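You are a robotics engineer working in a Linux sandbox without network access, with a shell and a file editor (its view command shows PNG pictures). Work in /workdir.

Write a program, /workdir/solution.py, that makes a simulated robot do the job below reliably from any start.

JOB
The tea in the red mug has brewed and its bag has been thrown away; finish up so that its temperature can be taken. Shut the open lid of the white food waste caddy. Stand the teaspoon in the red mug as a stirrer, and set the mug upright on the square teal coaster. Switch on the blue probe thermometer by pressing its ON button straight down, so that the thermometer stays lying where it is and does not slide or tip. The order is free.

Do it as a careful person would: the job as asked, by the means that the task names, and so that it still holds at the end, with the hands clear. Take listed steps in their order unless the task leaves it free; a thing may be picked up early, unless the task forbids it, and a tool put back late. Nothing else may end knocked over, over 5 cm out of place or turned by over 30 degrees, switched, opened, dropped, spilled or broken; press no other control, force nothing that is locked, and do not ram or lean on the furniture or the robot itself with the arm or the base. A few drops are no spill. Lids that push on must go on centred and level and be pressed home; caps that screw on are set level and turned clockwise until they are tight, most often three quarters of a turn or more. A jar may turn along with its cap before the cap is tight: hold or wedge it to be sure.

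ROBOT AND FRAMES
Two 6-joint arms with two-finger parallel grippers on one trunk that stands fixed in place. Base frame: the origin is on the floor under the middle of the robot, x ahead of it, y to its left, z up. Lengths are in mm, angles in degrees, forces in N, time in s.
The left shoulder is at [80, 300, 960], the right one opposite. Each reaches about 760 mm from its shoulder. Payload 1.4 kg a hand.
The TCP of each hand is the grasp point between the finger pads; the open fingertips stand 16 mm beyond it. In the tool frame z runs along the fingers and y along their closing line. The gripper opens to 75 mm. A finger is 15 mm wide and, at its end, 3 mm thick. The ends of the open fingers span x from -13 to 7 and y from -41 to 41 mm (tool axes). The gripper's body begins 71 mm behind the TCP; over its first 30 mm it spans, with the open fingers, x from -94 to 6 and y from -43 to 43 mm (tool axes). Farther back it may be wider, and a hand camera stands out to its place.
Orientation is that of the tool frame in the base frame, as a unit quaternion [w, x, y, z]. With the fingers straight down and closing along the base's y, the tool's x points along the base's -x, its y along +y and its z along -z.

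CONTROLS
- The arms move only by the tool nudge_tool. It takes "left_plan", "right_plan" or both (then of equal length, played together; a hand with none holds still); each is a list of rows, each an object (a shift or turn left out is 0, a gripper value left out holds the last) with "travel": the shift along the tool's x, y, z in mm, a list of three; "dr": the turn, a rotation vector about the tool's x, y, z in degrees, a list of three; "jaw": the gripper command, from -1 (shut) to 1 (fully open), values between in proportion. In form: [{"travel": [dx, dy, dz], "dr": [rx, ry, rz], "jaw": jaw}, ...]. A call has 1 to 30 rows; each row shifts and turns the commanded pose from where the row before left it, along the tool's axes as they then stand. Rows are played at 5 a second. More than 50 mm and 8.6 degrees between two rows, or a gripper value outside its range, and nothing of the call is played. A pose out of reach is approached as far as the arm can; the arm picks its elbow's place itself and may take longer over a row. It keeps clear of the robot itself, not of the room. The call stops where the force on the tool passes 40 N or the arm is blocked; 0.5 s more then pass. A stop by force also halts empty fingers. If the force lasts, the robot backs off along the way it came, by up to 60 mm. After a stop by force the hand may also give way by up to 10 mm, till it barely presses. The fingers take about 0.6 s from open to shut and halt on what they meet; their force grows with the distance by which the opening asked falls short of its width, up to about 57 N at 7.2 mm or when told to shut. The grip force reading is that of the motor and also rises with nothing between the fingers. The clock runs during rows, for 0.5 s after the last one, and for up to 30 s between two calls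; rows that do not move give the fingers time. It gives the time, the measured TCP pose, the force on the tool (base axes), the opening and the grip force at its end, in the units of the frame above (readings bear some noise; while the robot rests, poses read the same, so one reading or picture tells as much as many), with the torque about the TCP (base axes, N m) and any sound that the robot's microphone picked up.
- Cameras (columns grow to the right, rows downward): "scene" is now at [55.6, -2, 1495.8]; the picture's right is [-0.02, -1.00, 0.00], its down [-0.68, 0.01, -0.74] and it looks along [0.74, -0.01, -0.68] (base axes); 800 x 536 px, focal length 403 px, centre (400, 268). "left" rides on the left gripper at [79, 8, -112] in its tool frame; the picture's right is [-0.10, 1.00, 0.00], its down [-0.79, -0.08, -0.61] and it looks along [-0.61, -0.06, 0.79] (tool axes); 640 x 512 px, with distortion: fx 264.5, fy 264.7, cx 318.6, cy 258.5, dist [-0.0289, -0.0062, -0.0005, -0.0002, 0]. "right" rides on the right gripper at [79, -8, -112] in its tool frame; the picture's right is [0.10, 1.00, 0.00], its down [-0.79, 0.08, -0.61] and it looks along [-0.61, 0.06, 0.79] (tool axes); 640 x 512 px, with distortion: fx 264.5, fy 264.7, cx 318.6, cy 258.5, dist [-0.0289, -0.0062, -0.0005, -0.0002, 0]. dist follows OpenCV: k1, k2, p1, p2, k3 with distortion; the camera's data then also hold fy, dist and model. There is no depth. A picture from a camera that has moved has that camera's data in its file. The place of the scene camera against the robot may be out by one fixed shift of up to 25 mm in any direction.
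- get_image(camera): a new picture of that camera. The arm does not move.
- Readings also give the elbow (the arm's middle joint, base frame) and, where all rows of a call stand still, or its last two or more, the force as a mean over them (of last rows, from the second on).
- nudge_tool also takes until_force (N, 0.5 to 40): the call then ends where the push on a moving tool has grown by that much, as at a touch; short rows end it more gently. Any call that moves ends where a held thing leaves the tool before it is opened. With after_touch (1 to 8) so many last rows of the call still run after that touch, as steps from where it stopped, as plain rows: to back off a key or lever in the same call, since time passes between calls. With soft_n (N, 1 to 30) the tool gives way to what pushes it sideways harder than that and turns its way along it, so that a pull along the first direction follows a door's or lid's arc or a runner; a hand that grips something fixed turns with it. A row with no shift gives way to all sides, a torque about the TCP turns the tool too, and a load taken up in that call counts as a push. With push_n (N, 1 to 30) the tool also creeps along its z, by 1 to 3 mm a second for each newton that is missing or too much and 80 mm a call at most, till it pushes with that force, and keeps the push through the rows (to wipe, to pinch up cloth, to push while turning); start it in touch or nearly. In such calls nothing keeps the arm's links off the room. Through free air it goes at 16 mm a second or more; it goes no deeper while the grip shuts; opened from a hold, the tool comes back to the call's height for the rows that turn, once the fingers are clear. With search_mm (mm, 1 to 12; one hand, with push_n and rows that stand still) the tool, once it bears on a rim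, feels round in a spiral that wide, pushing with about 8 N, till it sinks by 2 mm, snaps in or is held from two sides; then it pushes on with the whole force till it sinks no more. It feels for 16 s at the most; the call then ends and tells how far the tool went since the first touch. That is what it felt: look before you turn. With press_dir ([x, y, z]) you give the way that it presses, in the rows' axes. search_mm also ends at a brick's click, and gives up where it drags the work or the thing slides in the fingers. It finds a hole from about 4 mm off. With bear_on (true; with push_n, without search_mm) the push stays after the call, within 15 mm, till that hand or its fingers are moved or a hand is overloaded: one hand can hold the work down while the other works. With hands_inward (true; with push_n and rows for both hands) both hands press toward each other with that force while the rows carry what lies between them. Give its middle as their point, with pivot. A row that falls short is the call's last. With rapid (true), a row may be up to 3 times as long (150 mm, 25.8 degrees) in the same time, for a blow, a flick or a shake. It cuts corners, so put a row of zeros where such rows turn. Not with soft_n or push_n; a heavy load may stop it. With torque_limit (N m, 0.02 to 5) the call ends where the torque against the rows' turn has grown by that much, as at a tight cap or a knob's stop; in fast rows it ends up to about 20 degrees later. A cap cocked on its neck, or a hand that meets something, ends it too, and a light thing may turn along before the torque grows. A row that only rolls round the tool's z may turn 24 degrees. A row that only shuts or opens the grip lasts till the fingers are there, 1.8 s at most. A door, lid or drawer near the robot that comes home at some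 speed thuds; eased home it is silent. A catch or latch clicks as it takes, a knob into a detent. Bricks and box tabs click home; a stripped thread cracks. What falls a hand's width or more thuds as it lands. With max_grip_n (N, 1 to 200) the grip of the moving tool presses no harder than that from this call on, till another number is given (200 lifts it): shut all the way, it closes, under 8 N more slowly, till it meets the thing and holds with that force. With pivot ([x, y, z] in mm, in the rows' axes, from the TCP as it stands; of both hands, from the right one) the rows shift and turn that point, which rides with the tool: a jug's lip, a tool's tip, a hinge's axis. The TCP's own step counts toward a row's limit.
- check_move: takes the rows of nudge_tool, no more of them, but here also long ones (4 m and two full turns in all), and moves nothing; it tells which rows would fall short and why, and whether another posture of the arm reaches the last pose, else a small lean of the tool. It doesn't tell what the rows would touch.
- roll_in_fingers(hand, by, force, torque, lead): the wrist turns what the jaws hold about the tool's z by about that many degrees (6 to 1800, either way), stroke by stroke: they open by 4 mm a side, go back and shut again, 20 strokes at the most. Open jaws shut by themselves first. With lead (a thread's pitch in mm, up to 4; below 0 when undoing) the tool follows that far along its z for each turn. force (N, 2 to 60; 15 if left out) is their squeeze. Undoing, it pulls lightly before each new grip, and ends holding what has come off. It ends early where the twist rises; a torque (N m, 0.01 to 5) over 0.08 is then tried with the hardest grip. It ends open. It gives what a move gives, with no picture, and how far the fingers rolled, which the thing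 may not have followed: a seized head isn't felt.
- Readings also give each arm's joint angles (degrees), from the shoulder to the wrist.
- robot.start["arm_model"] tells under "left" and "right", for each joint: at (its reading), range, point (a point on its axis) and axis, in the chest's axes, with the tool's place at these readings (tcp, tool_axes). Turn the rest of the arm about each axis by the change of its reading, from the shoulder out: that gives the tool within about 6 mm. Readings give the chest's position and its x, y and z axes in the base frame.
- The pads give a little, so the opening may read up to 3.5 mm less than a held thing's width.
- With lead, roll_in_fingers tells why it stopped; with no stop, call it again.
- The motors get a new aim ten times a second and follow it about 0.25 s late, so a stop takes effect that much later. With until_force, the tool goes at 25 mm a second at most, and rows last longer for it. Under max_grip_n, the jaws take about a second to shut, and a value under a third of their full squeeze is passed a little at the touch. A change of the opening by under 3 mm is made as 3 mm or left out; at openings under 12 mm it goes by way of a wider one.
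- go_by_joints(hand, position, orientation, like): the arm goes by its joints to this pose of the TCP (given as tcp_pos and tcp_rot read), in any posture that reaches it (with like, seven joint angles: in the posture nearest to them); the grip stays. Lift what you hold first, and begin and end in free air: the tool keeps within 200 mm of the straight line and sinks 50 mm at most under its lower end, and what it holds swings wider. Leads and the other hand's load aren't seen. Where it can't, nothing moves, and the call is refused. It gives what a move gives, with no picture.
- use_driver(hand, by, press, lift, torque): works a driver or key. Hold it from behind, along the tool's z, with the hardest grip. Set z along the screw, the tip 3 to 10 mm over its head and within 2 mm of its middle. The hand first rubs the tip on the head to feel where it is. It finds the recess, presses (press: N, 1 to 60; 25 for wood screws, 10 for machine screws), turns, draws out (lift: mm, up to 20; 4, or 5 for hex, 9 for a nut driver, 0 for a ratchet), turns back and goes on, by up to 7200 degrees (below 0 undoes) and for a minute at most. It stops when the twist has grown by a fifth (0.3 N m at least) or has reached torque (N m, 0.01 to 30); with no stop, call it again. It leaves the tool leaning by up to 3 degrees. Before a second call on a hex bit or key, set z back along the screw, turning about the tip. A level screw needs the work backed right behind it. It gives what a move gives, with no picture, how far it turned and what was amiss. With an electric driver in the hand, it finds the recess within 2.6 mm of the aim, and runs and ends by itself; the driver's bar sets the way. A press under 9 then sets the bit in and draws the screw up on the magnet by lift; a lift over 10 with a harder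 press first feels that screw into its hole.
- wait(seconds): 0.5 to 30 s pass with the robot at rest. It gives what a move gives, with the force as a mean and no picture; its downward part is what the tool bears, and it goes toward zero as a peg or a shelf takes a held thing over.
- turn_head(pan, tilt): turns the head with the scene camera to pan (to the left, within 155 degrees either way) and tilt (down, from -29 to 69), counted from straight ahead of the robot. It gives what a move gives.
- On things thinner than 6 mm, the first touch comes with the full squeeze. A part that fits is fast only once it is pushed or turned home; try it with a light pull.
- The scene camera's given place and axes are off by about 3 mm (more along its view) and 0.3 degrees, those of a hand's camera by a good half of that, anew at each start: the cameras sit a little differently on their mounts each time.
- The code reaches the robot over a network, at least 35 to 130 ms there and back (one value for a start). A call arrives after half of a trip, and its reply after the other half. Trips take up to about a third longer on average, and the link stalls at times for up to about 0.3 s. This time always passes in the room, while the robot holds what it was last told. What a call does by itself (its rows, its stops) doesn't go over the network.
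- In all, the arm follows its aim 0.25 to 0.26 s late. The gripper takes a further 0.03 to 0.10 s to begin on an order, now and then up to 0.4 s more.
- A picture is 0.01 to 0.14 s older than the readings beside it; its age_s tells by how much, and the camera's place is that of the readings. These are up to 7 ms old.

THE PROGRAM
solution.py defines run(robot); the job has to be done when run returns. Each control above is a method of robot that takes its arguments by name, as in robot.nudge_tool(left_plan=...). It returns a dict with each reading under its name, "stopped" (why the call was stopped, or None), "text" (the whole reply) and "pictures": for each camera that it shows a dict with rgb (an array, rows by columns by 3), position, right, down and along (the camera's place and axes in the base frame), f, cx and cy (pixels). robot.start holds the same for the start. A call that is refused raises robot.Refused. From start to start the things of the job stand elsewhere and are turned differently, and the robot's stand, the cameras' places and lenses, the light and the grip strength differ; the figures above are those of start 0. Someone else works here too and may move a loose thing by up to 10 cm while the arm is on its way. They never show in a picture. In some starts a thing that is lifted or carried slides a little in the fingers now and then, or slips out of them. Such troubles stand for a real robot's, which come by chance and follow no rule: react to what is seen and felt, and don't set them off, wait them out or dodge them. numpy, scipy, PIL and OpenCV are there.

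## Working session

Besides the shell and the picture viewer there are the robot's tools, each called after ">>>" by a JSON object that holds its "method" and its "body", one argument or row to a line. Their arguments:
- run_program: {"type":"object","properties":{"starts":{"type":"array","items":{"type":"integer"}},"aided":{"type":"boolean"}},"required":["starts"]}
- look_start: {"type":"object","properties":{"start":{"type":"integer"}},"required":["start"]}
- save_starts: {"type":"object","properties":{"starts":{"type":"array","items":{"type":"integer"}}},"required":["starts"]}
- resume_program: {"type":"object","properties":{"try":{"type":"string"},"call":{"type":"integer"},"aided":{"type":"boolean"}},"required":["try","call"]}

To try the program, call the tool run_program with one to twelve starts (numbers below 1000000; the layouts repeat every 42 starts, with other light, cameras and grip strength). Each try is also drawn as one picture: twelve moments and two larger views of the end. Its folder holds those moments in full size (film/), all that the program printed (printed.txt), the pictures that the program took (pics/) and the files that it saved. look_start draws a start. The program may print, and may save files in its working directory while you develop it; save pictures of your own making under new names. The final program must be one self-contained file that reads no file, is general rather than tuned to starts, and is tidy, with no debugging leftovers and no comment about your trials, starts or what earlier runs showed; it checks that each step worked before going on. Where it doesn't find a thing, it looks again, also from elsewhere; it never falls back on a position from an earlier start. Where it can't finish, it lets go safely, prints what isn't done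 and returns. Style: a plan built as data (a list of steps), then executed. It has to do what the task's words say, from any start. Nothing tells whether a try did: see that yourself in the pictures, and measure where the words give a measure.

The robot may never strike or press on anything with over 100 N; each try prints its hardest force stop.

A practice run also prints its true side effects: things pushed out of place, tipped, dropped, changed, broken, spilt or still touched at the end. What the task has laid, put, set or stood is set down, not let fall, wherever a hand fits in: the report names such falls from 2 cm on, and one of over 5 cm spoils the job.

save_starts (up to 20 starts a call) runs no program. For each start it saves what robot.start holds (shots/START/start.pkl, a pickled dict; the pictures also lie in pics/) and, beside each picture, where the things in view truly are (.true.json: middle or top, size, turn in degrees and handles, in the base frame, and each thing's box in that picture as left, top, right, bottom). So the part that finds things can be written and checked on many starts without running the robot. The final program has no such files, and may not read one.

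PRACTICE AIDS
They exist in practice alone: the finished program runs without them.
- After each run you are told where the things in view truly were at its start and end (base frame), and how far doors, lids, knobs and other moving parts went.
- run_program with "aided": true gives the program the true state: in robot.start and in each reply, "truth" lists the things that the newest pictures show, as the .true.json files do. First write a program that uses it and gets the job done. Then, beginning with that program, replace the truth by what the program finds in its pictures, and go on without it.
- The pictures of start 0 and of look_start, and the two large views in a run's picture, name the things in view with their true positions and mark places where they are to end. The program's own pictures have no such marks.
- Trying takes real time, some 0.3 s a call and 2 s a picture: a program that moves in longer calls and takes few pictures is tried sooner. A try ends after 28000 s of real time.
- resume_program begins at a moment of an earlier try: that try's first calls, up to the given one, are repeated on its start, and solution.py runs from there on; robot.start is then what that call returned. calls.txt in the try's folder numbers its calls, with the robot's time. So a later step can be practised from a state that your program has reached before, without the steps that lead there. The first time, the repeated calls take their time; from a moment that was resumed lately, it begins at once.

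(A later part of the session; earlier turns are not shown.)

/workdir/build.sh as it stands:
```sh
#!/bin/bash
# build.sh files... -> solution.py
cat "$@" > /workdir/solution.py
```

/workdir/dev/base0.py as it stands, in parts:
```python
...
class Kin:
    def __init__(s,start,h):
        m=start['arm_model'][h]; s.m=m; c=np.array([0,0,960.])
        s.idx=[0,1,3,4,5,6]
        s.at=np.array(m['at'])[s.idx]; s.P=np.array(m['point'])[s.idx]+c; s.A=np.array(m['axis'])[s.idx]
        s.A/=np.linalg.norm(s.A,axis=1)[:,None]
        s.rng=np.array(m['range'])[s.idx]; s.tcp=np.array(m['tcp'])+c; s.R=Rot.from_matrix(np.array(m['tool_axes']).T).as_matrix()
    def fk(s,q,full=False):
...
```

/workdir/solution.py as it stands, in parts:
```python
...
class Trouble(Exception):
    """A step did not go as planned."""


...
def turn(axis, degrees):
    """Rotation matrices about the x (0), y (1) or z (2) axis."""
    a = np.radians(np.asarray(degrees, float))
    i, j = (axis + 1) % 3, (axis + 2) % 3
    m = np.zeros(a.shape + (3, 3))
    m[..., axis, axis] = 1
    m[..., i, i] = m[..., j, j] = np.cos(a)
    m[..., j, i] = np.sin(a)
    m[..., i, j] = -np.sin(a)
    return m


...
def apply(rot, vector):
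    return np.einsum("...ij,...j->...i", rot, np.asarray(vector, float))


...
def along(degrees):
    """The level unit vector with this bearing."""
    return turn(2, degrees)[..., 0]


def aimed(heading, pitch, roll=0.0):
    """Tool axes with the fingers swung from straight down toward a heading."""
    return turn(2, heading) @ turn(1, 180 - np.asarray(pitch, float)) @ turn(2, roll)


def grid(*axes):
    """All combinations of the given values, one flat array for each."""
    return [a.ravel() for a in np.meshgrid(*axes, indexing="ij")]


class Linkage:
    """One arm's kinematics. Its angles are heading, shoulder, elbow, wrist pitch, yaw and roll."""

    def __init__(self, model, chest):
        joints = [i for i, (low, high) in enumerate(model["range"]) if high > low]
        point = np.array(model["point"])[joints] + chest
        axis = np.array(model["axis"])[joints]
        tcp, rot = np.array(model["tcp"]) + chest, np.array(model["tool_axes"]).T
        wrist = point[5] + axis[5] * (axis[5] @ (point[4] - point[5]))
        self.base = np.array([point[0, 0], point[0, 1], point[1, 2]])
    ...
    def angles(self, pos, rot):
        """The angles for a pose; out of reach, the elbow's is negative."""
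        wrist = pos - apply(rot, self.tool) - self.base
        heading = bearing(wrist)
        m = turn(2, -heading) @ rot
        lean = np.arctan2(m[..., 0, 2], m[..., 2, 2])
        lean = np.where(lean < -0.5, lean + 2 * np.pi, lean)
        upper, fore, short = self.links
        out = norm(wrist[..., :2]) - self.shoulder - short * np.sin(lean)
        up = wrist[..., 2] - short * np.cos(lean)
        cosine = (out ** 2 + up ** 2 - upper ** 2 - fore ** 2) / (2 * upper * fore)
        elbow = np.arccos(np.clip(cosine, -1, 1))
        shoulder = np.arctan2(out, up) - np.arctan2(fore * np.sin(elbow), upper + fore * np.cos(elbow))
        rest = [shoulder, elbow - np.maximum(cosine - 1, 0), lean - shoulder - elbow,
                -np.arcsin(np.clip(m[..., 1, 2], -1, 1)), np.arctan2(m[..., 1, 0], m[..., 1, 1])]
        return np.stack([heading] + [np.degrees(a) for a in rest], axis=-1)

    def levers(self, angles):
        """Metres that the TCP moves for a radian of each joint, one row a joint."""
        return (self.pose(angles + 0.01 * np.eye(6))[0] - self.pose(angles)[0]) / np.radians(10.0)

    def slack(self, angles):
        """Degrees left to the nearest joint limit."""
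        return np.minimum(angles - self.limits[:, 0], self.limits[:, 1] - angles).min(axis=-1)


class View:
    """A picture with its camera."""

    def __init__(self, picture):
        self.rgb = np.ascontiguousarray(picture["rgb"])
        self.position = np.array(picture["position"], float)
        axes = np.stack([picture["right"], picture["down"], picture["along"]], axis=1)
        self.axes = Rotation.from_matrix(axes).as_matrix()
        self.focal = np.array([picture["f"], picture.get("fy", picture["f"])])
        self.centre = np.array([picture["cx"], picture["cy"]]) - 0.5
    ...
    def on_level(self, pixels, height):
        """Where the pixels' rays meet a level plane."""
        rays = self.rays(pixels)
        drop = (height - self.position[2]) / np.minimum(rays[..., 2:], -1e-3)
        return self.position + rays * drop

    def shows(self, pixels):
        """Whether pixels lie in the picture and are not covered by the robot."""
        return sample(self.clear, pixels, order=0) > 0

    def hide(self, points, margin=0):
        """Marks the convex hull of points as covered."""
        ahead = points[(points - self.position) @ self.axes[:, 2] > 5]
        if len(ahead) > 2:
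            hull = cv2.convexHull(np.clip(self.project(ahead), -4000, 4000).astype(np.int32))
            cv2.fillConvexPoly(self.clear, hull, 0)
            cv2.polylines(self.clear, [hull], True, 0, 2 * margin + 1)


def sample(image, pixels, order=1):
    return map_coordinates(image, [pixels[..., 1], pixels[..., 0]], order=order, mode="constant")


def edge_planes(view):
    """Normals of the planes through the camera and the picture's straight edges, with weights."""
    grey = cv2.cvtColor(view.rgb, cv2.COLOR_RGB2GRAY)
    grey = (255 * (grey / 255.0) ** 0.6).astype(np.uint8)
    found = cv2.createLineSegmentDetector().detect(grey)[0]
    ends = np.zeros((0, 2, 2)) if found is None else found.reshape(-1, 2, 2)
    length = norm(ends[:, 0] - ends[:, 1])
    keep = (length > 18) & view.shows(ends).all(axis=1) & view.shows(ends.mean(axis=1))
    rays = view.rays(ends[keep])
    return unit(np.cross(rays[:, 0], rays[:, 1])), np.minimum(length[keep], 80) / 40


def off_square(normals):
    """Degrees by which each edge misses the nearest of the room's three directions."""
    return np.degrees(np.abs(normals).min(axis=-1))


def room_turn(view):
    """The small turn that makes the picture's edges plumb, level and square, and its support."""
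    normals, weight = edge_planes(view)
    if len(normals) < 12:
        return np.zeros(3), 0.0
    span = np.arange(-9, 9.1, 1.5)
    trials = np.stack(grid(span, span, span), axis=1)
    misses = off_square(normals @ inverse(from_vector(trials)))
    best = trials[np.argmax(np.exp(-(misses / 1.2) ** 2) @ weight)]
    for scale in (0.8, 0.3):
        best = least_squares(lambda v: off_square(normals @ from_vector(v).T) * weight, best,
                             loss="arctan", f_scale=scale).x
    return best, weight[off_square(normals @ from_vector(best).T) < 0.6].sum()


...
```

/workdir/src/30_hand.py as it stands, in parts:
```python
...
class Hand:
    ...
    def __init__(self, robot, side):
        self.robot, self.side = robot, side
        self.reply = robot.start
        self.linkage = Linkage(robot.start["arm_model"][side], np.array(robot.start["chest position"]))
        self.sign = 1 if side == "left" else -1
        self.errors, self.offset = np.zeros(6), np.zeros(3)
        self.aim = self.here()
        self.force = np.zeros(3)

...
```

View /tmp/m3.png

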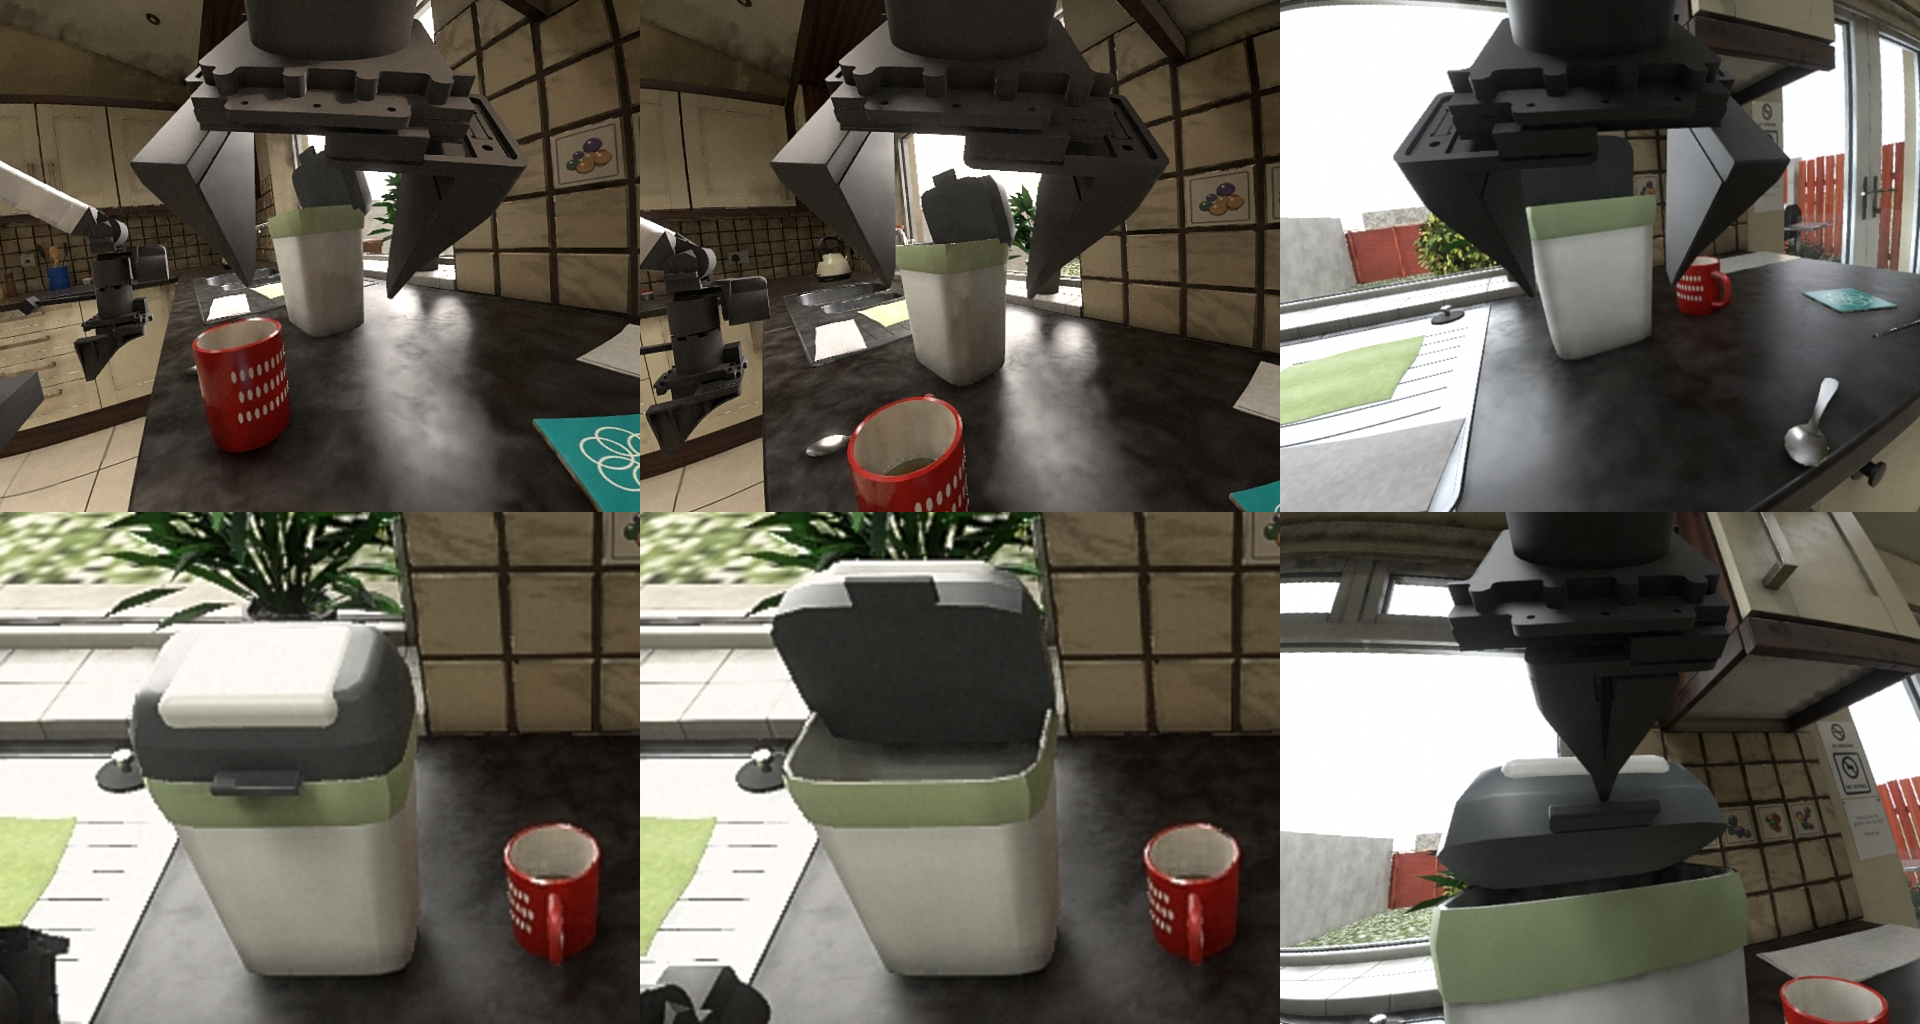

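```bash
cd /workdir && mkdir -p old && cp src/* old/ && rm src/* && cat > src/10_geom.py <<'E'
import copy
from collections import namedtuple

import cv2
import numpy as np
from scipy.ndimage import map_coordinates
from scipy.optimize import least_squares
from scipy.spatial import ConvexHull
from scipy.spatial.transform import Rotation

UP = np.array([0.0, 0.0, 1.0])
WORKTOP = 900.0


class Trouble(Exception):
    """A step did not go as planned."""


# ---------------------------------------------------------------- geometry

def turn(axis, degrees):
    """Rotation matrices about the x (0), y (1) or z (2) axis."""
    a = np.radians(np.asarray(degrees, float))
    i, j = (axis + 1) % 3, (axis + 2) % 3
    m = np.zeros(a.shape + (3, 3))
    m[..., axis, axis] = 1
    m[..., i, i] = m[..., j, j] = np.cos(a)
    m[..., j, i] = np.sin(a)
    m[..., i, j] = -np.sin(a)
    return m


def from_vector(degrees):
    return Rotation.from_rotvec(np.radians(degrees)).as_matrix()


def to_vector(rot):
    return np.degrees(Rotation.from_matrix(rot).as_rotvec())


def inverse(rot):
    return np.swapaxes(rot, -1, -2)


def apply(rot, vector):
    return np.einsum("...ij,...j->...i", rot, np.asarray(vector, float))


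def norm(vector):
    return np.sqrt(np.einsum("...i,...i->...", vector, vector))


def unit(vector):
    return vector / np.maximum(norm(vector), 1e-9)[..., None]


def wrap(degrees):
    return (degrees + 180) % 360 - 180


def bearing(vector):
    return np.degrees(np.arctan2(vector[..., 1], vector[..., 0]))


def along(degrees):
    """The level unit vector with this bearing."""
    return turn(2, degrees)[..., 0]


def aimed(heading, pitch, roll=0.0):
    """Tool axes with the fingers swung from straight down toward a heading."""
    return turn(2, heading) @ turn(1, 180 - np.asarray(pitch, float)) @ turn(2, roll)


def grid(*axes):
    """All combinations of the given values, one flat array for each."""
    return [a.ravel() for a in np.meshgrid(*axes, indexing="ij")]


def vectors(*components):
    return np.stack(np.broadcast_arrays(*components), axis=-1).astype(float)


def box(low, high):
    return vectors(*grid(*zip(low, high)))


class Pose(namedtuple("Pose", "pos rot")):
    """A place with its axes, or an array of such."""

    def __matmul__(self, other):
        return Pose(self.pos + apply(self.rot, other.pos), self.rot @ other.rot)

    def __add__(self, shift):
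        return Pose(self.pos + shift, self.rot)

    def pick(self, index):
        return Pose(self.pos[index], self.rot[index])

    def undone(self):
        return Pose(-apply(inverse(self.rot), self.pos), inverse(self.rot))

    def carry(self, points):
        """Points given in the pose's own axes, in the base frame."""
        return self.pos[..., None, :] + np.asarray(points, float) @ inverse(self.rot)

    def local(self, points):
        return (points - self.pos) @ self.rot

    @property
    def yaw(self):
        return bearing(self.rot[..., 0])

    @property
    def tilt(self):
        return np.degrees(np.arccos(np.clip(self.rot[..., 2, 2], -1, 1)))


def lying(x, y, yaw, height=WORKTOP):
    return Pose(vectors(x, y, height), turn(2, yaw))


def joined(poses):
    return Pose(np.concatenate([p.pos.reshape(-1, 3) for p in poses]),
                np.concatenate([p.rot.reshape(-1, 3, 3) for p in poses]))


def eased(count):
    """Shares of a move, a row each, for it to start and end gently."""
    share = np.arange(1, int(count) + 2)[:, None] / (int(count) + 1)
    return 0.4 * share + 0.6 * share ** 2 * (3 - 2 * share)


def straight(start, end, step):
    """The poses along a straight move; step is a row's mean length."""
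    shift, twist = end.pos - start.pos, to_vector(end.rot @ start.rot.T)
    share = eased(max(norm(shift) / step, norm(twist) / min(5.5, 0.4 * step)))
    return Pose(start.pos + share * shift, from_vector(share * twist) @ start.rot)


class Linkage:
    """One arm's kinematics. Its angles are heading, shoulder, elbow, wrist pitch, yaw and roll."""

    def __init__(self, model, chest):
        joints = [i for i, (low, high) in enumerate(model["range"]) if high > low]
        point = np.array(model["point"])[joints] + chest
        axis = np.array(model["axis"])[joints]
        tool = Pose(np.array(model["tcp"]) + chest, np.array(model["tool_axes"]).T)
        wrist = point[5] + axis[5] * (axis[5] @ (point[4] - point[5]))
        self.base = np.array([point[0, 0], point[0, 1], point[1, 2]])
        self.shoulder = norm(point[1] - self.base)
        self.links = norm(np.diff([point[1], point[2], point[3], wrist], axis=0))
        self.tool = -tool.local(wrist)
        sense = np.sign([axis[0, 2], 1, 1, 1, axis[4] @ tool.rot[:, 0], axis[5] @ tool.rot[:, 2]])
        play = np.array(model["range"])[joints] - np.array(model["at"])[joints, None]
        self.limits = np.sort(self.angles(tool)[:, None] + sense[:, None] * play)
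        self.limits[2, 0] = 10.0

    def joints(self, angles):
        """The places of the shoulder, the elbow and the two wrist joints."""
        lean = np.radians(np.cumsum(angles[..., 1:4], axis=-1))
        out = along(angles[..., 0])
        places = [self.base + self.shoulder * out]
        for i, length in enumerate(self.links):
            places.append(places[-1] + length * (np.sin(lean[..., i, None]) * out + np.cos(lean[..., i, None]) * UP))
        return np.stack(places, axis=-2)

    def pose(self, angles):
        rot = (turn(2, angles[..., 0]) @ turn(1, angles[..., 1:4].sum(axis=-1))
               @ turn(0, angles[..., 4]) @ turn(2, angles[..., 5]))
        return Pose(self.joints(angles)[..., 3, :] + apply(rot, self.tool), rot)

    def angles(self, pose):
        """The angles for a pose; out of reach, the elbow's is negative."""
        wrist = pose.pos - apply(pose.rot, self.tool) - self.base
        heading = bearing(wrist)
        m = turn(2, -heading) @ pose.rot
        lean = np.arctan2(m[..., 0, 2], m[..., 2, 2])
        lean = np.where(lean < -0.5, lean + 2 * np.pi, lean)
        upper, fore, short = self.links
        out = norm(wrist[..., :2]) - self.shoulder - short * np.sin(lean)
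        up = wrist[..., 2] - short * np.cos(lean)
        cosine = (out ** 2 + up ** 2 - upper ** 2 - fore ** 2) / (2 * upper * fore)
        elbow = np.arccos(np.clip(cosine, -1, 1))
        shoulder = np.arctan2(out, up) - np.arctan2(fore * np.sin(elbow), upper + fore * np.cos(elbow))
        rest = [shoulder, elbow - np.maximum(cosine - 1, 0), lean - shoulder - elbow,
                -np.arcsin(np.clip(m[..., 1, 2], -1, 1)), np.arctan2(m[..., 1, 0], m[..., 1, 1])]
        return vectors(heading, *np.degrees(rest))

    def levers(self, angles):
        """Metres that the TCP moves for a radian of each joint, one row a joint."""
        return (self.pose(angles + 0.01 * np.eye(6)).pos - self.pose(angles).pos) / np.radians(10.0)

    def slack(self, angles):
        """Degrees left to the nearest joint limit."""
        return np.minimum(angles - self.limits[:, 0], self.limits[:, 1] - angles).min(axis=-1)
E
cat > src/20_things.py <<'E'


# ---------------------------------------------------------------- the things

class Part:
    """A convex piece of one colour."""

    def __init__(self, colour, *points):
        self.colour, self.points = colour, np.vstack(points)
        hull = ConvexHull(self.points)
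        self.planes = np.unique(hull.equations.round(5), axis=0)
        face, corner = grid(range(len(hull.simplices)), range(3))
        other = hull.neighbors[face, corner]
        ends = np.stack([hull.simplices[face, (corner + i) % 3] for i in (1, 2)], axis=1)
        self.edges, self.sides = self.points[ends], hull.equations[np.stack([face, other], axis=1)]

    def outline(self, eye):
        """The edges that bound the piece as seen from a point."""
        facing = self.sides @ np.r_[eye, 1] > 0
        return self.edges[facing[:, 0] & ~facing[:, 1]]

    def hit(self, eye, rays):
        """How far each ray runs before it meets the piece."""
        speed = rays @ self.planes[:, :3].T
        run = -(self.planes @ np.r_[eye, 1]) / np.where(np.abs(speed) < 1e-9, 1e-9, speed)
        enter = np.where(speed < 0, run, 0).max(axis=-1)
        return np.where(enter < np.where(speed < 0, np.inf, run).min(axis=-1), enter, np.inf)


def ring(length, width, radius, height, middle=0.0):
    """A level rectangle with rounded corners, by its half sizes."""
    angles = np.concatenate([np.linspace(a, a + 90, 7) for a in range(0, 360, 90)])
    corners = np.repeat([[1, 1, 0], [-1, 1, 0], [-1, -1, 0], [1, -1, 0]], 7, axis=0)
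    return corners * [length - radius, width - radius, 0] + radius * along(angles) + [middle, 0, height]


def disc(radius, height, middle=0.0):
    return radius * along(np.arange(0, 360, 10)) + [middle, 0, height]


def tube(colour, radius, line):
    """Round bars that join points given as (x, z)."""
    ball = radius * unit(np.delete(vectors(*grid(*[(-1, 0, 1)] * 3)), 13, axis=0))
    return [Part(colour, ball + [a[0], 0, a[1]], ball + [b[0], 0, b[1]]) for a, b in zip(line, line[1:])]


def block(low, high, rounding=0.0):
    """An obstacle: a box with rounded upright edges."""
    return (np.add(low, high) / 2, np.subtract(high, low) / 2, rounding)


class Thing:
    """Coloured parts to recognise it by, blocks to keep clear of, and balls (x, y, z, radius) that it sweeps."""

    def __init__(self, name, parts, blocks, balls=()):
        self.name, self.parts, self.blocks, self.balls = name, parts, blocks, np.array(balls, float)
        self.pose = None

    def at(self, pose):
        other = copy.copy(self)
        other.pose = pose
        return other

    def corners(self):
        points = np.vstack([part.points for part in self.parts])
        return self.pose.carry(box(points.min(axis=0), points.max(axis=0)))

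    def gap(self, points):
        local, gaps = self.pose.local(points), []
        for middle, half, rounding in self.blocks:
            out = np.abs(local - middle) - half
            level = norm(np.maximum(out[..., :2] + rounding, 0)) - rounding
            gaps.append(np.hypot(np.maximum(level, 0), np.maximum(out[..., 2], 0))
                        + np.minimum(np.maximum(level, out[..., 2]), 0))
        return np.min(gaps, axis=0)


MUG_HEIGHT, MUG_FLOOR, MUG_WEIGHT = 92.0, 6.0, 4.5
COASTER_HEIGHT = 6.0
SPOON_TIP = np.array([67.0, 0.0, 7.0])
BUTTON = np.array([-91.0, 0.0, 21.0])
HINGE = np.array([30.0, 0.0, 218.0])
LID_OPEN = 75.0


def make_mug():
    """Its x points to the handle."""
    handle = tube("red", 5.5, [(39, 75), (61, 75), (72, 66), (72, 33), (61, 20), (39, 19)])
    body = [Part("red", disc(37, 0), disc(39, 4), disc(39, MUG_HEIGHT)),
            Part("white", disc(35, MUG_HEIGHT - 1), disc(35, MUG_HEIGHT + 0.1))]
    blocks = [block([-39, -39, 0], [39, 39, MUG_HEIGHT], 39), block([39, -6, 14], [78, 6, 81])]
    return Thing("mug", body + handle, blocks, [[0, 0, 0, 40], [0, 0, 70, 40], [62, 0, 20, 16], [62, 0, 65, 16]])


def make_coaster():
    low, high = [-47.5, -47.5, 0], [47.5, 47.5, COASTER_HEIGHT]
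    return Thing("coaster", [Part("teal", box([-47.5, -47.5, 5], high))], [block(low, high)])


def make_thermometer():
    """Its x points along the probe."""
    parts = [Part("blue", ring(52.5, 16, 4, 0, -55), ring(52.5, 16, 4, 16, -55)),
             Part("white", disc(9, 16, BUTTON[0]), disc(9, BUTTON[2], BUTTON[0]))]
    return Thing("thermometer", parts + tube("steel", 2, [(-2, 8), (105, 8)]),
                 [block([-108, -16, 0], [-2, 16, 21]), block([-2, -2, 0], [108, 2, 10])])


def make_spoon():
    """Its x points from the handle to the bowl."""
    stations = [(-67, 2, 2), (-64, 4.5, 2), (-55, 6, 2), (10, 3, 8), (27, 3, 7)]
    handle = [[x, side * half, z - under] for x, half, z in stations for side in (-1, 1) for under in (0, 1.5)]
    bowl = disc(1, 0) * [21.5, 14, 0] + [45.5, 0, 7]
    parts = [Part("steel", handle[:16]), Part("steel", handle[12:]), Part("steel", bowl, [[45, 0, 0]])]
    balls = [[-60, 0, 4, 8], [-30, 0, 4, 7], [-5, 0, 6, 7], [20, 0, 6, 8], [50, 0, 5, 17]]
    return Thing("spoon", parts, [block([-67, -6, 0], [25, 6, 9]), block([24, -14, 0], [67, 14, 9], 12)], balls)


def lid_pose(angle):
    """The lid's axes in the caddy's."""
    return Pose(HINGE, turn(1, angle))


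def make_caddy(angle=LID_OPEN):
    """Its x points to the back; the lid stands open by the angle."""
    lid = [("grey", np.vstack([ring(67, 93, 25, 0, -30), ring(66, 92, 25, 22, -30), ring(52, 72, 22, 46, -30)])),
           ("white", np.vstack([ring(52, 58, 8, 42, -30), ring(50, 56, 8, 52, -30)])),
           ("grey", box([-122, -25, 0], [-95, 25, 15]))]
    lid = [Part(colour, lid_pose(angle).carry(points)) for colour, points in lid]
    body = [Part("white", ring(50, 74, 20, 0), ring(63, 89, 22, 178)),
            Part("green", ring(66, 92, 22, 178), ring(67, 93, 22, 215)),
            Part("inside", ring(64, 90, 20, 214), ring(64, 90, 20, 215.1))]
    points = np.vstack([part.points for part in lid])
    blocks = [block([-58, -83, 0], [58, 83, 100], 18), block([-67, -93, 100], [67, 93, 218], 18),
              block(points.min(axis=0), points.max(axis=0))]
    caddy = Thing("caddy", body + lid, blocks)
    caddy.angle = angle
    return caddy


def make_room(front, caddy):
    """The worktop with its front edge, and the wall, the cupboard and the trunk around the work."""
    home = Pose(np.zeros(3), np.eye(3))
    walls = [block([front + 600, -2000, 0], [3000, 2000, 3000]), block([front + 280, -2000, 1360], [3000, 2000, 3000]),
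             block([front + 300, -2000, 0], [3000, caddy.pose.pos[1] - 650, 3000]), block([-200, -160, 0], [150, 160, 1600])]
    return [Thing("worktop", [], [block([front, -2000, 0], [3000, 2000, WORKTOP])]).at(home),
            Thing("walls", [], walls).at(home)]
E
cat > src/30_view.py <<'E'


# ---------------------------------------------------------------- pictures

class View:
    """A picture with its camera."""

    def __init__(self, picture):
        self.rgb = np.ascontiguousarray(picture["rgb"])
        axes = np.stack([picture["right"], picture["down"], picture["along"]], axis=1)
        self.pose = Pose(np.array(picture["position"], float), Rotation.from_matrix(axes).as_matrix())
        self.focal = np.array([picture["f"], picture.get("fy", picture["f"])])
        self.centre = np.array([picture["cx"], picture["cy"]]) - 0.5
        self.radial = np.array(picture.get("dist", np.zeros(5)))[:2]
        self.clear = np.ones(self.rgb.shape[:2], np.uint8)

    def stretch(self, xy):
        r2 = np.minimum((xy ** 2).sum(-1, keepdims=True), 3.0)
        return 1 + self.radial[0] * r2 + self.radial[1] * r2 ** 2

    def project(self, points):
        local = self.pose.local(points)
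        xy = local[..., :2] / np.maximum(local[..., 2:], 1e-3)
        return self.centre + self.focal * xy * self.stretch(xy)

    def rays(self, pixels):
        xy = seen = (np.asarray(pixels, float) - self.centre) / self.focal
        for _ in range(6):
            xy = seen / self.stretch(xy)
        return vectors(xy[..., 0], xy[..., 1], 1) @ self.pose.rot.T

    def on_level(self, pixels, height):
        """Where the pixels' rays meet a level plane."""
        rays = self.rays(pixels)
        return self.pose.pos + rays * (height - self.pose.pos[2]) / np.minimum(rays[..., 2:], -1e-3)

    def shows(self, pixels):
        """Whether pixels lie in the picture and are not covered by the robot."""
        return sample(self.clear, pixels, order=0) > 0

    def hide(self, points, margin=0):
        """Marks the convex hull of points as covered."""
        ahead = points[self.pose.local(points)[:, 2] > 5]
        if len(ahead) > 2:
            hull = cv2.convexHull(np.clip(self.project(ahead), -4000, 4000).astype(np.int32))
            cv2.fillConvexPoly(self.clear, hull, 0)
            cv2.polylines(self.clear, [hull], True, 0, 2 * margin + 1)


def sample(image, pixels, order=1):
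    return map_coordinates(image, [pixels[..., 1], pixels[..., 0]], order=order, mode="constant")


def edge_planes(view):
    """Normals of the planes through the camera and the picture's straight edges, with weights."""
    grey = cv2.cvtColor(view.rgb, cv2.COLOR_RGB2GRAY)
    grey = (255 * (grey / 255.0) ** 0.6).astype(np.uint8)
    found = cv2.createLineSegmentDetector().detect(grey)[0]
    ends = np.zeros((0, 2, 2)) if found is None else found.reshape(-1, 2, 2)
    length = norm(ends[:, 0] - ends[:, 1])
    keep = (length > 18) & view.shows(ends).all(axis=1) & view.shows(ends.mean(axis=1))
    rays = view.rays(ends[keep])
    return unit(np.cross(rays[:, 0], rays[:, 1])), np.minimum(length[keep], 80) / 40


def off_square(normals):
    """Degrees by which each edge misses the nearest of the room's three directions."""
    return np.degrees(np.abs(normals).min(axis=-1))


def room_turn(view):
    """The small turn that makes the picture's edges plumb, level and square, and its support."""
    normals, weight = edge_planes(view)
    if len(normals) < 12:
        return np.zeros(3), 0.0
    trials = vectors(*grid(*[np.arange(-9, 9.1, 1.5)] * 3))
    misses = off_square(normals @ inverse(from_vector(trials)))
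    best = trials[np.argmax(np.exp(-(misses / 1.2) ** 2) @ weight)]
    for scale in (0.8, 0.3):
        best = least_squares(lambda v: off_square(normals @ from_vector(v).T) * weight, best,
                             loss="arctan", f_scale=scale).x
    return best, weight[off_square(normals @ from_vector(best).T) < 0.6].sum()
E
cat > src/50_hand.py <<'E'


# ---------------------------------------------------------------- one arm

STIFFNESS = np.array([80.0, 80.0, 80.0, 10.0, 10.0, 10.0])
FRICTION = np.array([0.2, 0.55, 0.4, 0.3, 0.3, 0.28])
FINGER_BALLS = 10


def gripper_outline(opening):
    """Convex pieces of the gripper, as corner points in the tool's axes."""
    half = opening / 2
    finger = np.array([[7, 0, 16], [-13, 0, 16], [7, 4, 16], [-13, 4, 16], [7, 0, -30], [7, 12, -30],
                       [-8, 0, -71], [-8, 28, -71], [-80, 0, -71], [-80, 28, -71]], float) + [0, half, 0]
    reach = max(48, half + 28)
    return [finger, finger * [1, -1, 1], box([-94, -reach, -90], [-2, reach, -68]),
            box([-80, -45, -200], [-8, 45, -90])]


def fingertip(rot):
    """The way from the TCP to the lowest point of the fingertips, for tool axes."""
    tips = Pose(np.zeros(3), rot).carry([[7, 0, 14], [2, 0, 16], [-5, 0, 15]])
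    return np.take_along_axis(tips, tips[..., 2:].argmin(axis=-2)[..., None], axis=-2)[..., 0, :]


class Hand:
    """One arm. Its poses are the read ones, turned by the joints' measured zero errors."""

    def __init__(self, robot, side):
        self.robot, self.side = robot, side
        self.sign = 1 if side == "left" else -1
        self.linkage = Linkage(robot.start["arm_model"][side], np.array(robot.start["chest position"]))
        self.errors, self.offset = np.zeros(6), np.zeros(3)
        self.take(robot.start)
        self.mount = self.pose().undone() @ View(robot.start["pictures"][side]).pose
        self.aim, self.force, self.load = self.here, np.zeros(3), None

    def take(self, reply):
        """Keeps a reply's readings."""
        w, x, y, z = reply[f"{self.side}_tcp_rot"]
        read = Pose(np.array(reply[f"{self.side}_tcp_pos"]), Rotation.from_quat([x, y, z, w]).as_matrix())
        self.here, self.opening = self.linkage.angles(read), reply[f"{self.side}_grip_width"]
        self.heard = str(reply.get("heard", ""))

    def pose(self, angles=None):
        """The tool's true pose, now or at the given joint angles."""
        return self.linkage.pose((self.here if angles is None else angles) + self.errors) + -self.offset

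    def angles(self, pose):
        return self.linkage.angles(pose + self.offset) - self.errors

    def balls(self, angles, opening):
        """Middles and radii of balls that cover the fingers, the hand with its camera, and the arm."""
        finger = np.array([[1, 2, 8, 9], [-3, 4, -12, 14], [-10, 7, -34, 20], [-22, 10, -55, 26], [-58, 10, -58, 20]])
        finger = finger + [0, opening / 2, 0, 0]
        body = [[-18, 26, -86, 25], [-18, -26, -86, 25], [-70, 26, -86, 25], [-70, -26, -86, 25], [-44, 0, -125, 42],
                [86, self.mount.pos[1], -121, 23], [52, 0, -126, 16], [18, 0, -132, 16]]
        tool = np.vstack([finger, finger * [1, -1, 1, 1], body])
        shares = [[0, 0, 0, 1], [0, 0, 1, 0], [0, .25, .75, 0], [0, .5, .5, 0], [0, .75, .25, 0], [0, 1, 0, 0],
                  [.3, .7, 0, 0], [.6, .4, 0, 0]]
        arm = shares @ self.linkage.joints(angles)
        return (np.concatenate([self.pose(angles).carry(tool[:, :3]), arm], axis=-2),
                np.r_[tool[:, 3], 45, 48, 42, 42, 45, 55, 50, 50])

    def calibrate(self, sightings):
        """Fits the zero errors to pairs of joint angles and the tool's axes seen there; gives the misfit."""
        angles, seen = (np.array(part) for part in zip(*sightings))
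        joints, spread = [0, 3, 4, 5], np.array([0.7, 2.0, 2.0, 5.0])

        def misses(x):
            rot = self.linkage.pose(angles + np.bincount(joints, x, 6)).rot
            return np.r_[to_vector(rot @ inverse(seen)).ravel(), 0.2 * x / spread]

        fit = least_squares(misses, np.zeros(4), loss="soft_l1", f_scale=0.3)
        self.errors = np.bincount(joints, fit.x, 6)
        # The read place is about right in the middle of the workspace.
        middle = self.linkage.angles(Pose(np.array([480, 200 * self.sign, 950]), aimed(-15 * self.sign, 20)))
        self.offset = self.linkage.pose(middle + self.errors).pos - self.linkage.pose(middle).pos
        return np.sort(norm(fit.fun[:-4].reshape(-1, 3)))

    def look(self):
        """A picture from this hand's camera, with its pose corrected and the gripper masked."""
        view = View(self.robot.get_image(camera=self.side)["pictures"][self.side])
        self.here = self.linkage.angles(view.pose @ self.mount.undone())
        view.pose = self.pose() @ self.mount
        for piece in gripper_outline(self.opening):
            view.hide(self.pose().carry(piece), margin=4)
        return view

    def give(self, angles, force):
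        """How far the soft joints' aim must lead them for the tool to exert a force."""
        return np.degrees(apply(self.linkage.levers(angles), force) / STIFFNESS)

    def send(self, rows):
        for i in range(0, len(rows), 30):
            reply = self.robot.nudge_tool(**{f"{self.side}_plan": rows[i:i + 30]})
            self.take(reply)
            why = reply["stopped"] or next((key for key in reply if "as far as" in key), None)
            if why:
                self.aim, self.force = self.here, np.zeros(3)
                raise Trouble(f"the {self.side} arm was stopped ({why})")

    def play(self, aims):
        """Sends joint aims as rows."""
        aims = np.clip(aims, self.linkage.limits[:, 0] + 0.5, self.linkage.limits[:, 1] - 0.5)
        pos, rot = self.linkage.pose(np.vstack([self.aim, aims]))
        rows = []
        for i in range(len(aims)):
            shift, twist, axes = pos[i + 1] - pos[i], to_vector(rot[i].T @ rot[i + 1]), rot[i]
            count = int(max(norm(shift) / 48, norm(twist) / 8.4)) + 1
            for _ in range(count):
                rows.append({"travel": (axes.T @ shift / count).tolist(), "dr": (twist / count).tolist()})
                axes = axes @ from_vector(twist / count)
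        self.aim = aims[-1]
        self.send(rows + [{"travel": [0, 0, 0]}])

    def follow(self, path, force=None, trim=False):
        """Goes through joint angles, a row each, leading the joints by their friction and load.

        A lead beyond friction fades on the way, unless the move is a small trim."""
        force = self.force if force is None else force
        lead = self.aim - self.here - self.give(self.here, self.force)
        drag = np.clip(lead, -FRICTION, FRICTION)
        rest, last, aims = lead - drag, self.here, []
        for i, angles in enumerate(path):
            share = (i + 1) / len(path)
            drag = drag + (0.6 if trim else 1) * (np.clip(drag + 4 * (angles - last), -FRICTION, FRICTION) - drag)
            give = self.give(angles, self.force + share * (force - self.force))
            aims.append(angles + give + drag + rest * (1 if trim else 1 - share))
            last = angles
        self.force = force
        self.play(np.array(aims))

    def go(self, pose, step=20.0, force=None):
        """Goes straight to a pose."""
        path = self.angles(straight(self.pose(), pose, step))
        if self.linkage.slack(path[-1]) < -3:
            raise Trouble(f"a pose is out of the {self.side} arm's reach")
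        self.follow(path, force)

    def settle(self, pose, within=1.2, tries=5):
        """Takes out what the soft joints left between the tool and a pose; gives what remains."""
        for _ in range(tries):
            now = self.pose()
            if max(norm(pose.pos - now.pos), norm(to_vector(pose.rot @ now.rot.T))) < within:
                break
            self.follow([self.here + 0.8 * (self.angles(pose) - self.here)], trim=True)
        return norm(pose.pos - self.pose().pos)

    def exert(self, force, rows=2):
        """Changes the force that the tool exerts where it stands."""
        change, self.force = self.give(self.here, force - self.force), force
        self.play(self.aim + np.outer(np.arange(1, rows + 1) / rows, change))

    def set_jaws(self, opening):
        if abs(opening - self.opening) > 2:
            self.send([{"jaw": opening / 37.5 - 1}] * 3)
        return self.opening
E
python3 - <<'E'
import pickle
d=pickle.load(open('/workdir/shots/0/start.pkl','rb'))
print(list(d.keys())); print({k:v for k,v in d['pictures']['left'].items() if k!='rgb'})
E
grep -n "as far as\|heard" -r runs/*/printed.txt | cut -c1-300 | head -5
```

```text
['stopped', 'text', 't', 'left_tcp_pos', 'left_tcp_rot', 'left_ft_force', 'left_ft_torque', 'left_grip_width', 'left_finger_force', 'left_joint angles', 'left_elbow', 'right_tcp_pos', 'right_tcp_rot', 'right_ft_force', 'right_ft_torque', 'right_grip_width', 'right_finger_force', 'right_joint angles', 'right_elbow', 'chest position', 'chest axes', 'head pan, tilt', 'pictures', 'arm_model']
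{'position': array([226.6, 308.9, 997.2]), 'right': array([0.0964, 0.9953, 0.0044]), 'down': array([ 0.7838, -0.0786,  0.616 ]), 'along': array([ 0.6135, -0.0559, -0.7877]), 'f': 264.5, 'cx': 318.6, 'cy': 258.5, 'fy': 264.7, 'dist': array([-0.0289, -0.0062, -0.0005, -0.0002,  0.    ]), 'model': 'radial', 'age_s': 0.048}
runs/005_start6/printed.txt:12:9 28.7 [ 453.6 -108.   934.8] F [7.3, 4.3, 4.8] T [-0.07, -0.01, -0.02] w 0.0 39.4  [('heard', 'click')]
runs/007_start1/printed.txt:37:[('right hand out of reach, approached as far as the arm can', 'row 2 (row 2: the arm is stretched; short by 44.0 mm and 0.0 degrees)'), ("right joints allow a turn about the tool's z of", [110.0, -120.0])] None
runs/007_start6/printed.txt:35:[('right hand out of reach, approached as far as the arm can', 'row 1 (row 1: the arm is stretched; short by 19.0 mm and 0.0 degrees)'), ("right joints allow a turn about the tool's z of", [20.0, -30.0])] None
```

```bash
cd /workdir && cat > src/60_plan.py <<'E'


# ---------------------------------------------------------------- keeping clear

def curve(controls, share):
    """Points on cubic curves, given by four control points each."""
    rest = 1 - share
    return np.hstack([rest ** 3, 3 * rest ** 2 * share, 3 * rest * share ** 2, share ** 3]) @ controls


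def detours(start, end, spread, dice):
    """Batches of control points from start to end: the straight way first, then ever wider bends."""
    line = start + np.linspace(0, 1, 4)[:, None] * (end - start)
    yield line[None]
    for scale in (0.4, 1.0, 1.0, 1.6, 2.2):
        bend = dice.normal(size=(120, 1, len(start))) + 0.6 * dice.normal(size=(120, 4, len(start)))
        yield line + scale * bend * spread * np.array([0, 1, 1, 0])[:, None]


class Space:
    """What stands in the arms' way, and ways around it."""

    def __init__(self):
        self.things = {t.name: t for t in (make_caddy(), make_mug(), make_coaster(), make_thermometer(), make_spoon())}
        self.room, self.front = [], None
        self.dice = np.random.default_rng(0)

    def known(self, but=()):
        return [t for t in self.things.values() if t.pose is not None and t.name not in but]

    def room_for(self, thing, poses, but=()):
        """The gap that a thing would leave to the other things, in each of its poses."""
        middles = poses.carry(thing.balls[:, :3])
        gaps = [(other.gap(middles) - thing.balls[:, 3]).min(axis=-1) for other in self.known([thing.name, *but])]
        return np.min(gaps + [np.full(middles.shape[:-2], 200.0)], axis=0)

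    def clearance(self, hand, angles, opening=None, touching=(), but=()):
        """The gap that an arm and its load leave, at each set of angles; the fingers may be touching things."""
        middles, radii = hand.balls(angles, hand.opening if opening is None else opening)
        gaps = [np.maximum(middles[..., 0] - 380, middles[..., 1] * hand.sign + 300) - radii]
        if hand.load:
            thing, hold = hand.load
            but, poses = [thing.name, *but], hand.pose(angles) @ hold
            gaps.append(self.room_for(thing, poses, touching)[..., None])
            if "worktop" not in touching:
                gaps.append(poses.carry(thing.balls[:, :3])[..., 2] - thing.balls[:, 3] - WORKTOP)
        for thing in self.known(but) + self.room:
            first = FINGER_BALLS if thing.name in touching else 0
            gaps.append(thing.gap(middles[..., first:, :]) - radii[first:])
        return np.concatenate(gaps, axis=-1).min(axis=-1)

    def tightness(self, hand, paths, margin, **options):
        """By how much each path of joint angles comes too near to things; its ends may be near."""
        gaps, places = self.clearance(hand, paths, **options), hand.pose(paths).pos
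        allowed = [gaps[:, [i]] - 4 + 0.1 * norm(places - places[:, [i]]) for i in (0, -1)]
        return (np.minimum(np.minimum(*allowed), margin) - gaps).max(axis=1)

    def travel(self, hand, goal, margin=25):
        """Takes an arm through free air to a pose."""
        share, end = np.linspace(0, 1, 30)[:, None], hand.angles(goal)
        if hand.linkage.slack(end) < -2:
            raise Trouble(f"a pose is out of the {hand.side} arm's reach")
        for controls in detours(hand.here, end, np.array([20, 20, 30, 30, 20, 25]), self.dice):
            controls[:, 1:3] = np.clip(controls[:, 1:3], *hand.linkage.limits.T)
            paths = curve(controls, share)
            length = norm(np.diff(hand.pose(paths).pos, axis=1)).sum(axis=1)
            sweep = np.abs(np.diff(paths, axis=1)).max(axis=2).sum(axis=1)
            rows = np.where(self.tightness(hand, paths, margin) <= 0, np.maximum(length / 24, sweep / 4.5), np.inf)
            if np.isfinite(rows.min()):
                return hand.follow(curve(controls[rows.argmin()], eased(rows.min())))
        raise Trouble(f"no free way for the {hand.side} arm")

    def level_way(self, hand, thing, hold, start, end):
        """Joint angles, a row each, that carry a held thing upright between two poses; None if there is no way."""
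        def angles(controls, share):
            x, y, z, yaw = np.moveaxis(curve(controls, share), -1, 0)
            poses = lying(x, y, yaw, z)
            return hand.angles(poses @ hold.undone()), poses

        twist = wrap(end.yaw - start.yaw)
        ends = np.r_[start.pos, start.yaw], np.r_[end.pos, start.yaw + twist]
        for controls in detours(*ends, np.array([60, 60, 0, 12]), self.dice):
            paths, poses = angles(controls, np.linspace(0, 1, 24)[:, None])
            slack = hand.linkage.slack(paths)
            load, hand.load = hand.load, (thing, hold)
            tight = self.tightness(hand, paths, 14, opening=10, touching=("worktop", "coaster"))
            hand.load = load
            fits = (tight <= 0) & (slack.min(axis=1) > np.minimum(slack[:, [0, -1]].min(axis=1), 2) - 1)
            fits &= poses.pos[..., 0].min(axis=1) > min(self.front + 70, start.pos[0], end.pos[0]) - 1
            length = np.where(fits, norm(np.diff(poses.pos, axis=1)).sum(axis=1), np.inf)
            if fits.any():
                return angles(controls[length.argmin()], eased(max(length.min() / 12, abs(twist) / 3.5)))[0]
        return None

    def vantage(self, hands, points, distance, steep=55, avoid=()):
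        """The hand and the tool's pose that best show some points, from a place away from those to avoid."""
        middle, best = points.mean(axis=0), (np.inf, None, None)
        for hand in hands:
            swing, pitch, roll, away = grid(range(-60, 61, 15), range(-10, 95, 10), range(-60, 61, 30),
                                            distance * np.array([0.85, 1, 1.2, 1.45, 1.8]))
            rot = aimed(bearing(middle - hand.linkage.base) + swing, pitch, roll)
            sight = apply(rot, [-0.2, 0, 0.98])
            eye = middle - away[:, None] * sight
            tool = Pose(eye - apply(rot, hand.mount.pos), rot)
            angles = hand.angles(tool)
            local = (points - eye[:, None]) @ (rot @ hand.mount.rot)
            across, down = local[..., 0] / local[..., 2], local[..., 1] / local[..., 2]
            cost = 6 * ((np.abs(across) > 1) | (down < -0.88) | (down > -0.17)).mean(axis=1)
            cost += away / distance + np.abs(np.degrees(np.arcsin(-sight[:, 2])) - steep) / 30
            cost += (np.abs(swing) + np.abs(roll)) / 150 + 0.2 * (hand.sign * middle[1] < 0)
            for place in avoid:
                cost += 4 * (norm(eye - place) < 0.45 * distance)
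            usable = np.flatnonzero(hand.linkage.slack(angles) > 6)
            usable = usable[self.clearance(hand, angles[usable]) > 35]
            line = middle + np.linspace(0.3, 1, 8)[:, None] * (eye[usable, None] - middle)
            for thing in self.known():
                cost[usable] += 3 * (thing.gap(line).min(axis=1) < 15) * (thing.gap(middle) > 5)
            if len(usable) and cost[usable].min() < best[0]:
                best = cost[usable].min(), hand, tool.pick(usable[cost[usable].argmin()])
        if best[1] is None:
            raise Trouble("no place to look from")
        return best[1:]
E
cat > dev/common.py <<'E'

import pickle
np.set_printoptions(precision=1,suppress=True,linewidth=160)
def truth_poses(truth):
    out={}
    for t in truth:
        n=t['name']; c=np.array(t['centre'],float)
        if n=='mug':
            c=c-19.5*along(t['yaw']); out['mug']=(c[0],c[1],t['yaw'],t['foot_top_z'][0],t['tilt'])
        if n in('coaster','teaspoon','probe thermometer'):
            out[{'teaspoon':'spoon','probe thermometer':'thermometer'}.get(n,n)]=(c[0],c[1],t['yaw'],t['foot_top_z'][0],t['tilt'])
        if n=='food waste caddy': out['caddy']=(c[0],c[1],t['yaw']+90,t['foot_top_z'][0],t['tilt'])
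        if n=='caddy lid': out['lid']=t['now']
    return out
def pack(view):
    d={k:v for k,v in view.__dict__.items() if k in('focal','centre','radial')}
    d['pose']=tuple(view.pose); d['rgb']=cv2.imencode('.png',view.rgb)[1]; d['clear']=cv2.imencode('.png',view.clear)[1]; return d
def unpack(d):
    h,w=cv2.imdecode(d['clear'],0).shape
    v=View(dict(rgb=cv2.imdecode(d['rgb'],1),right=[1,0,0],down=[0,1,0],along=[0,0,1],position=[0,0,0],f=1,cx=0,cy=0))
    v.focal,v.centre,v.radial=d['focal'],d['centre'],d['radial']; v.pose=Pose(*d['pose']); v.clear=cv2.imdecode(d['clear'],0); return v
E
cat > dev/c1.py <<'E'
def park_pose(h): return Pose(np.array([260,440.*h.sign,1060]),aimed(35*h.sign,20))
def run(robot):
    S=Space(); log=[]; H=[Hand(robot,'right'),Hand(robot,'left')]
    for h in H:
        s=h.sign; seen=[]
        h.go(Pose(np.array([300,s*300,1030.]),aimed(0,15)),30)
        for hd,pi,ro in [(-s*15,45,0),(-s*25,55,s*45),(-s*5,35,-s*45)]:
            h.go(Pose(np.array([400,s*270,1080.]),aimed(hd,pi,ro)),30); v=h.look(); w,n=room_turn(v); seen.append((h.here,from_vector(w)@h.pose().rot))
        print(h.calibrate(seen),h.errors); h.go(park_pose(h),30)
    robot.turn_head(pan=0,tilt=45); r=robot.get_image(camera='scene'); T=truth_poses(r['truth']); T={**truth_poses(robot.start['truth']),**T}
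    log.append(('scene',None,pack(View(r['pictures']['scene'])),T))
    for n,t in S.things.items(): t.pose=lying(*T[n][:4])
    S.front=T['caddy'][0]-285; S.room=make_room(S.front,S.things['caddy']); last=None
    for n,d,st,k in [('thermometer',220,65,1),('coaster',230,55,1),('mug',280,50,2),('mug',200,20,1),('spoon',210,70,2),('caddy',380,25,3),('caddy',250,0,1)]:
        avoid=[]
        for i in range(k):
            h,p=S.vantage(H,S.things[n].corners(),d,st,avoid)
            if last and last is not h: S.travel(last,park_pose(last))
            last=h; S.travel(h,p); v=h.look(); avoid.append(v.pose.pos); log.append((h.side,n,pack(v),T))
    S.travel(h,park_pose(h)); pickle.dump(log,open('log.pkl','wb'))
E
./build.sh src/*.py dev/common.py dev/c1.py; python3 -c "import solution"
```

```text
(no output)
```

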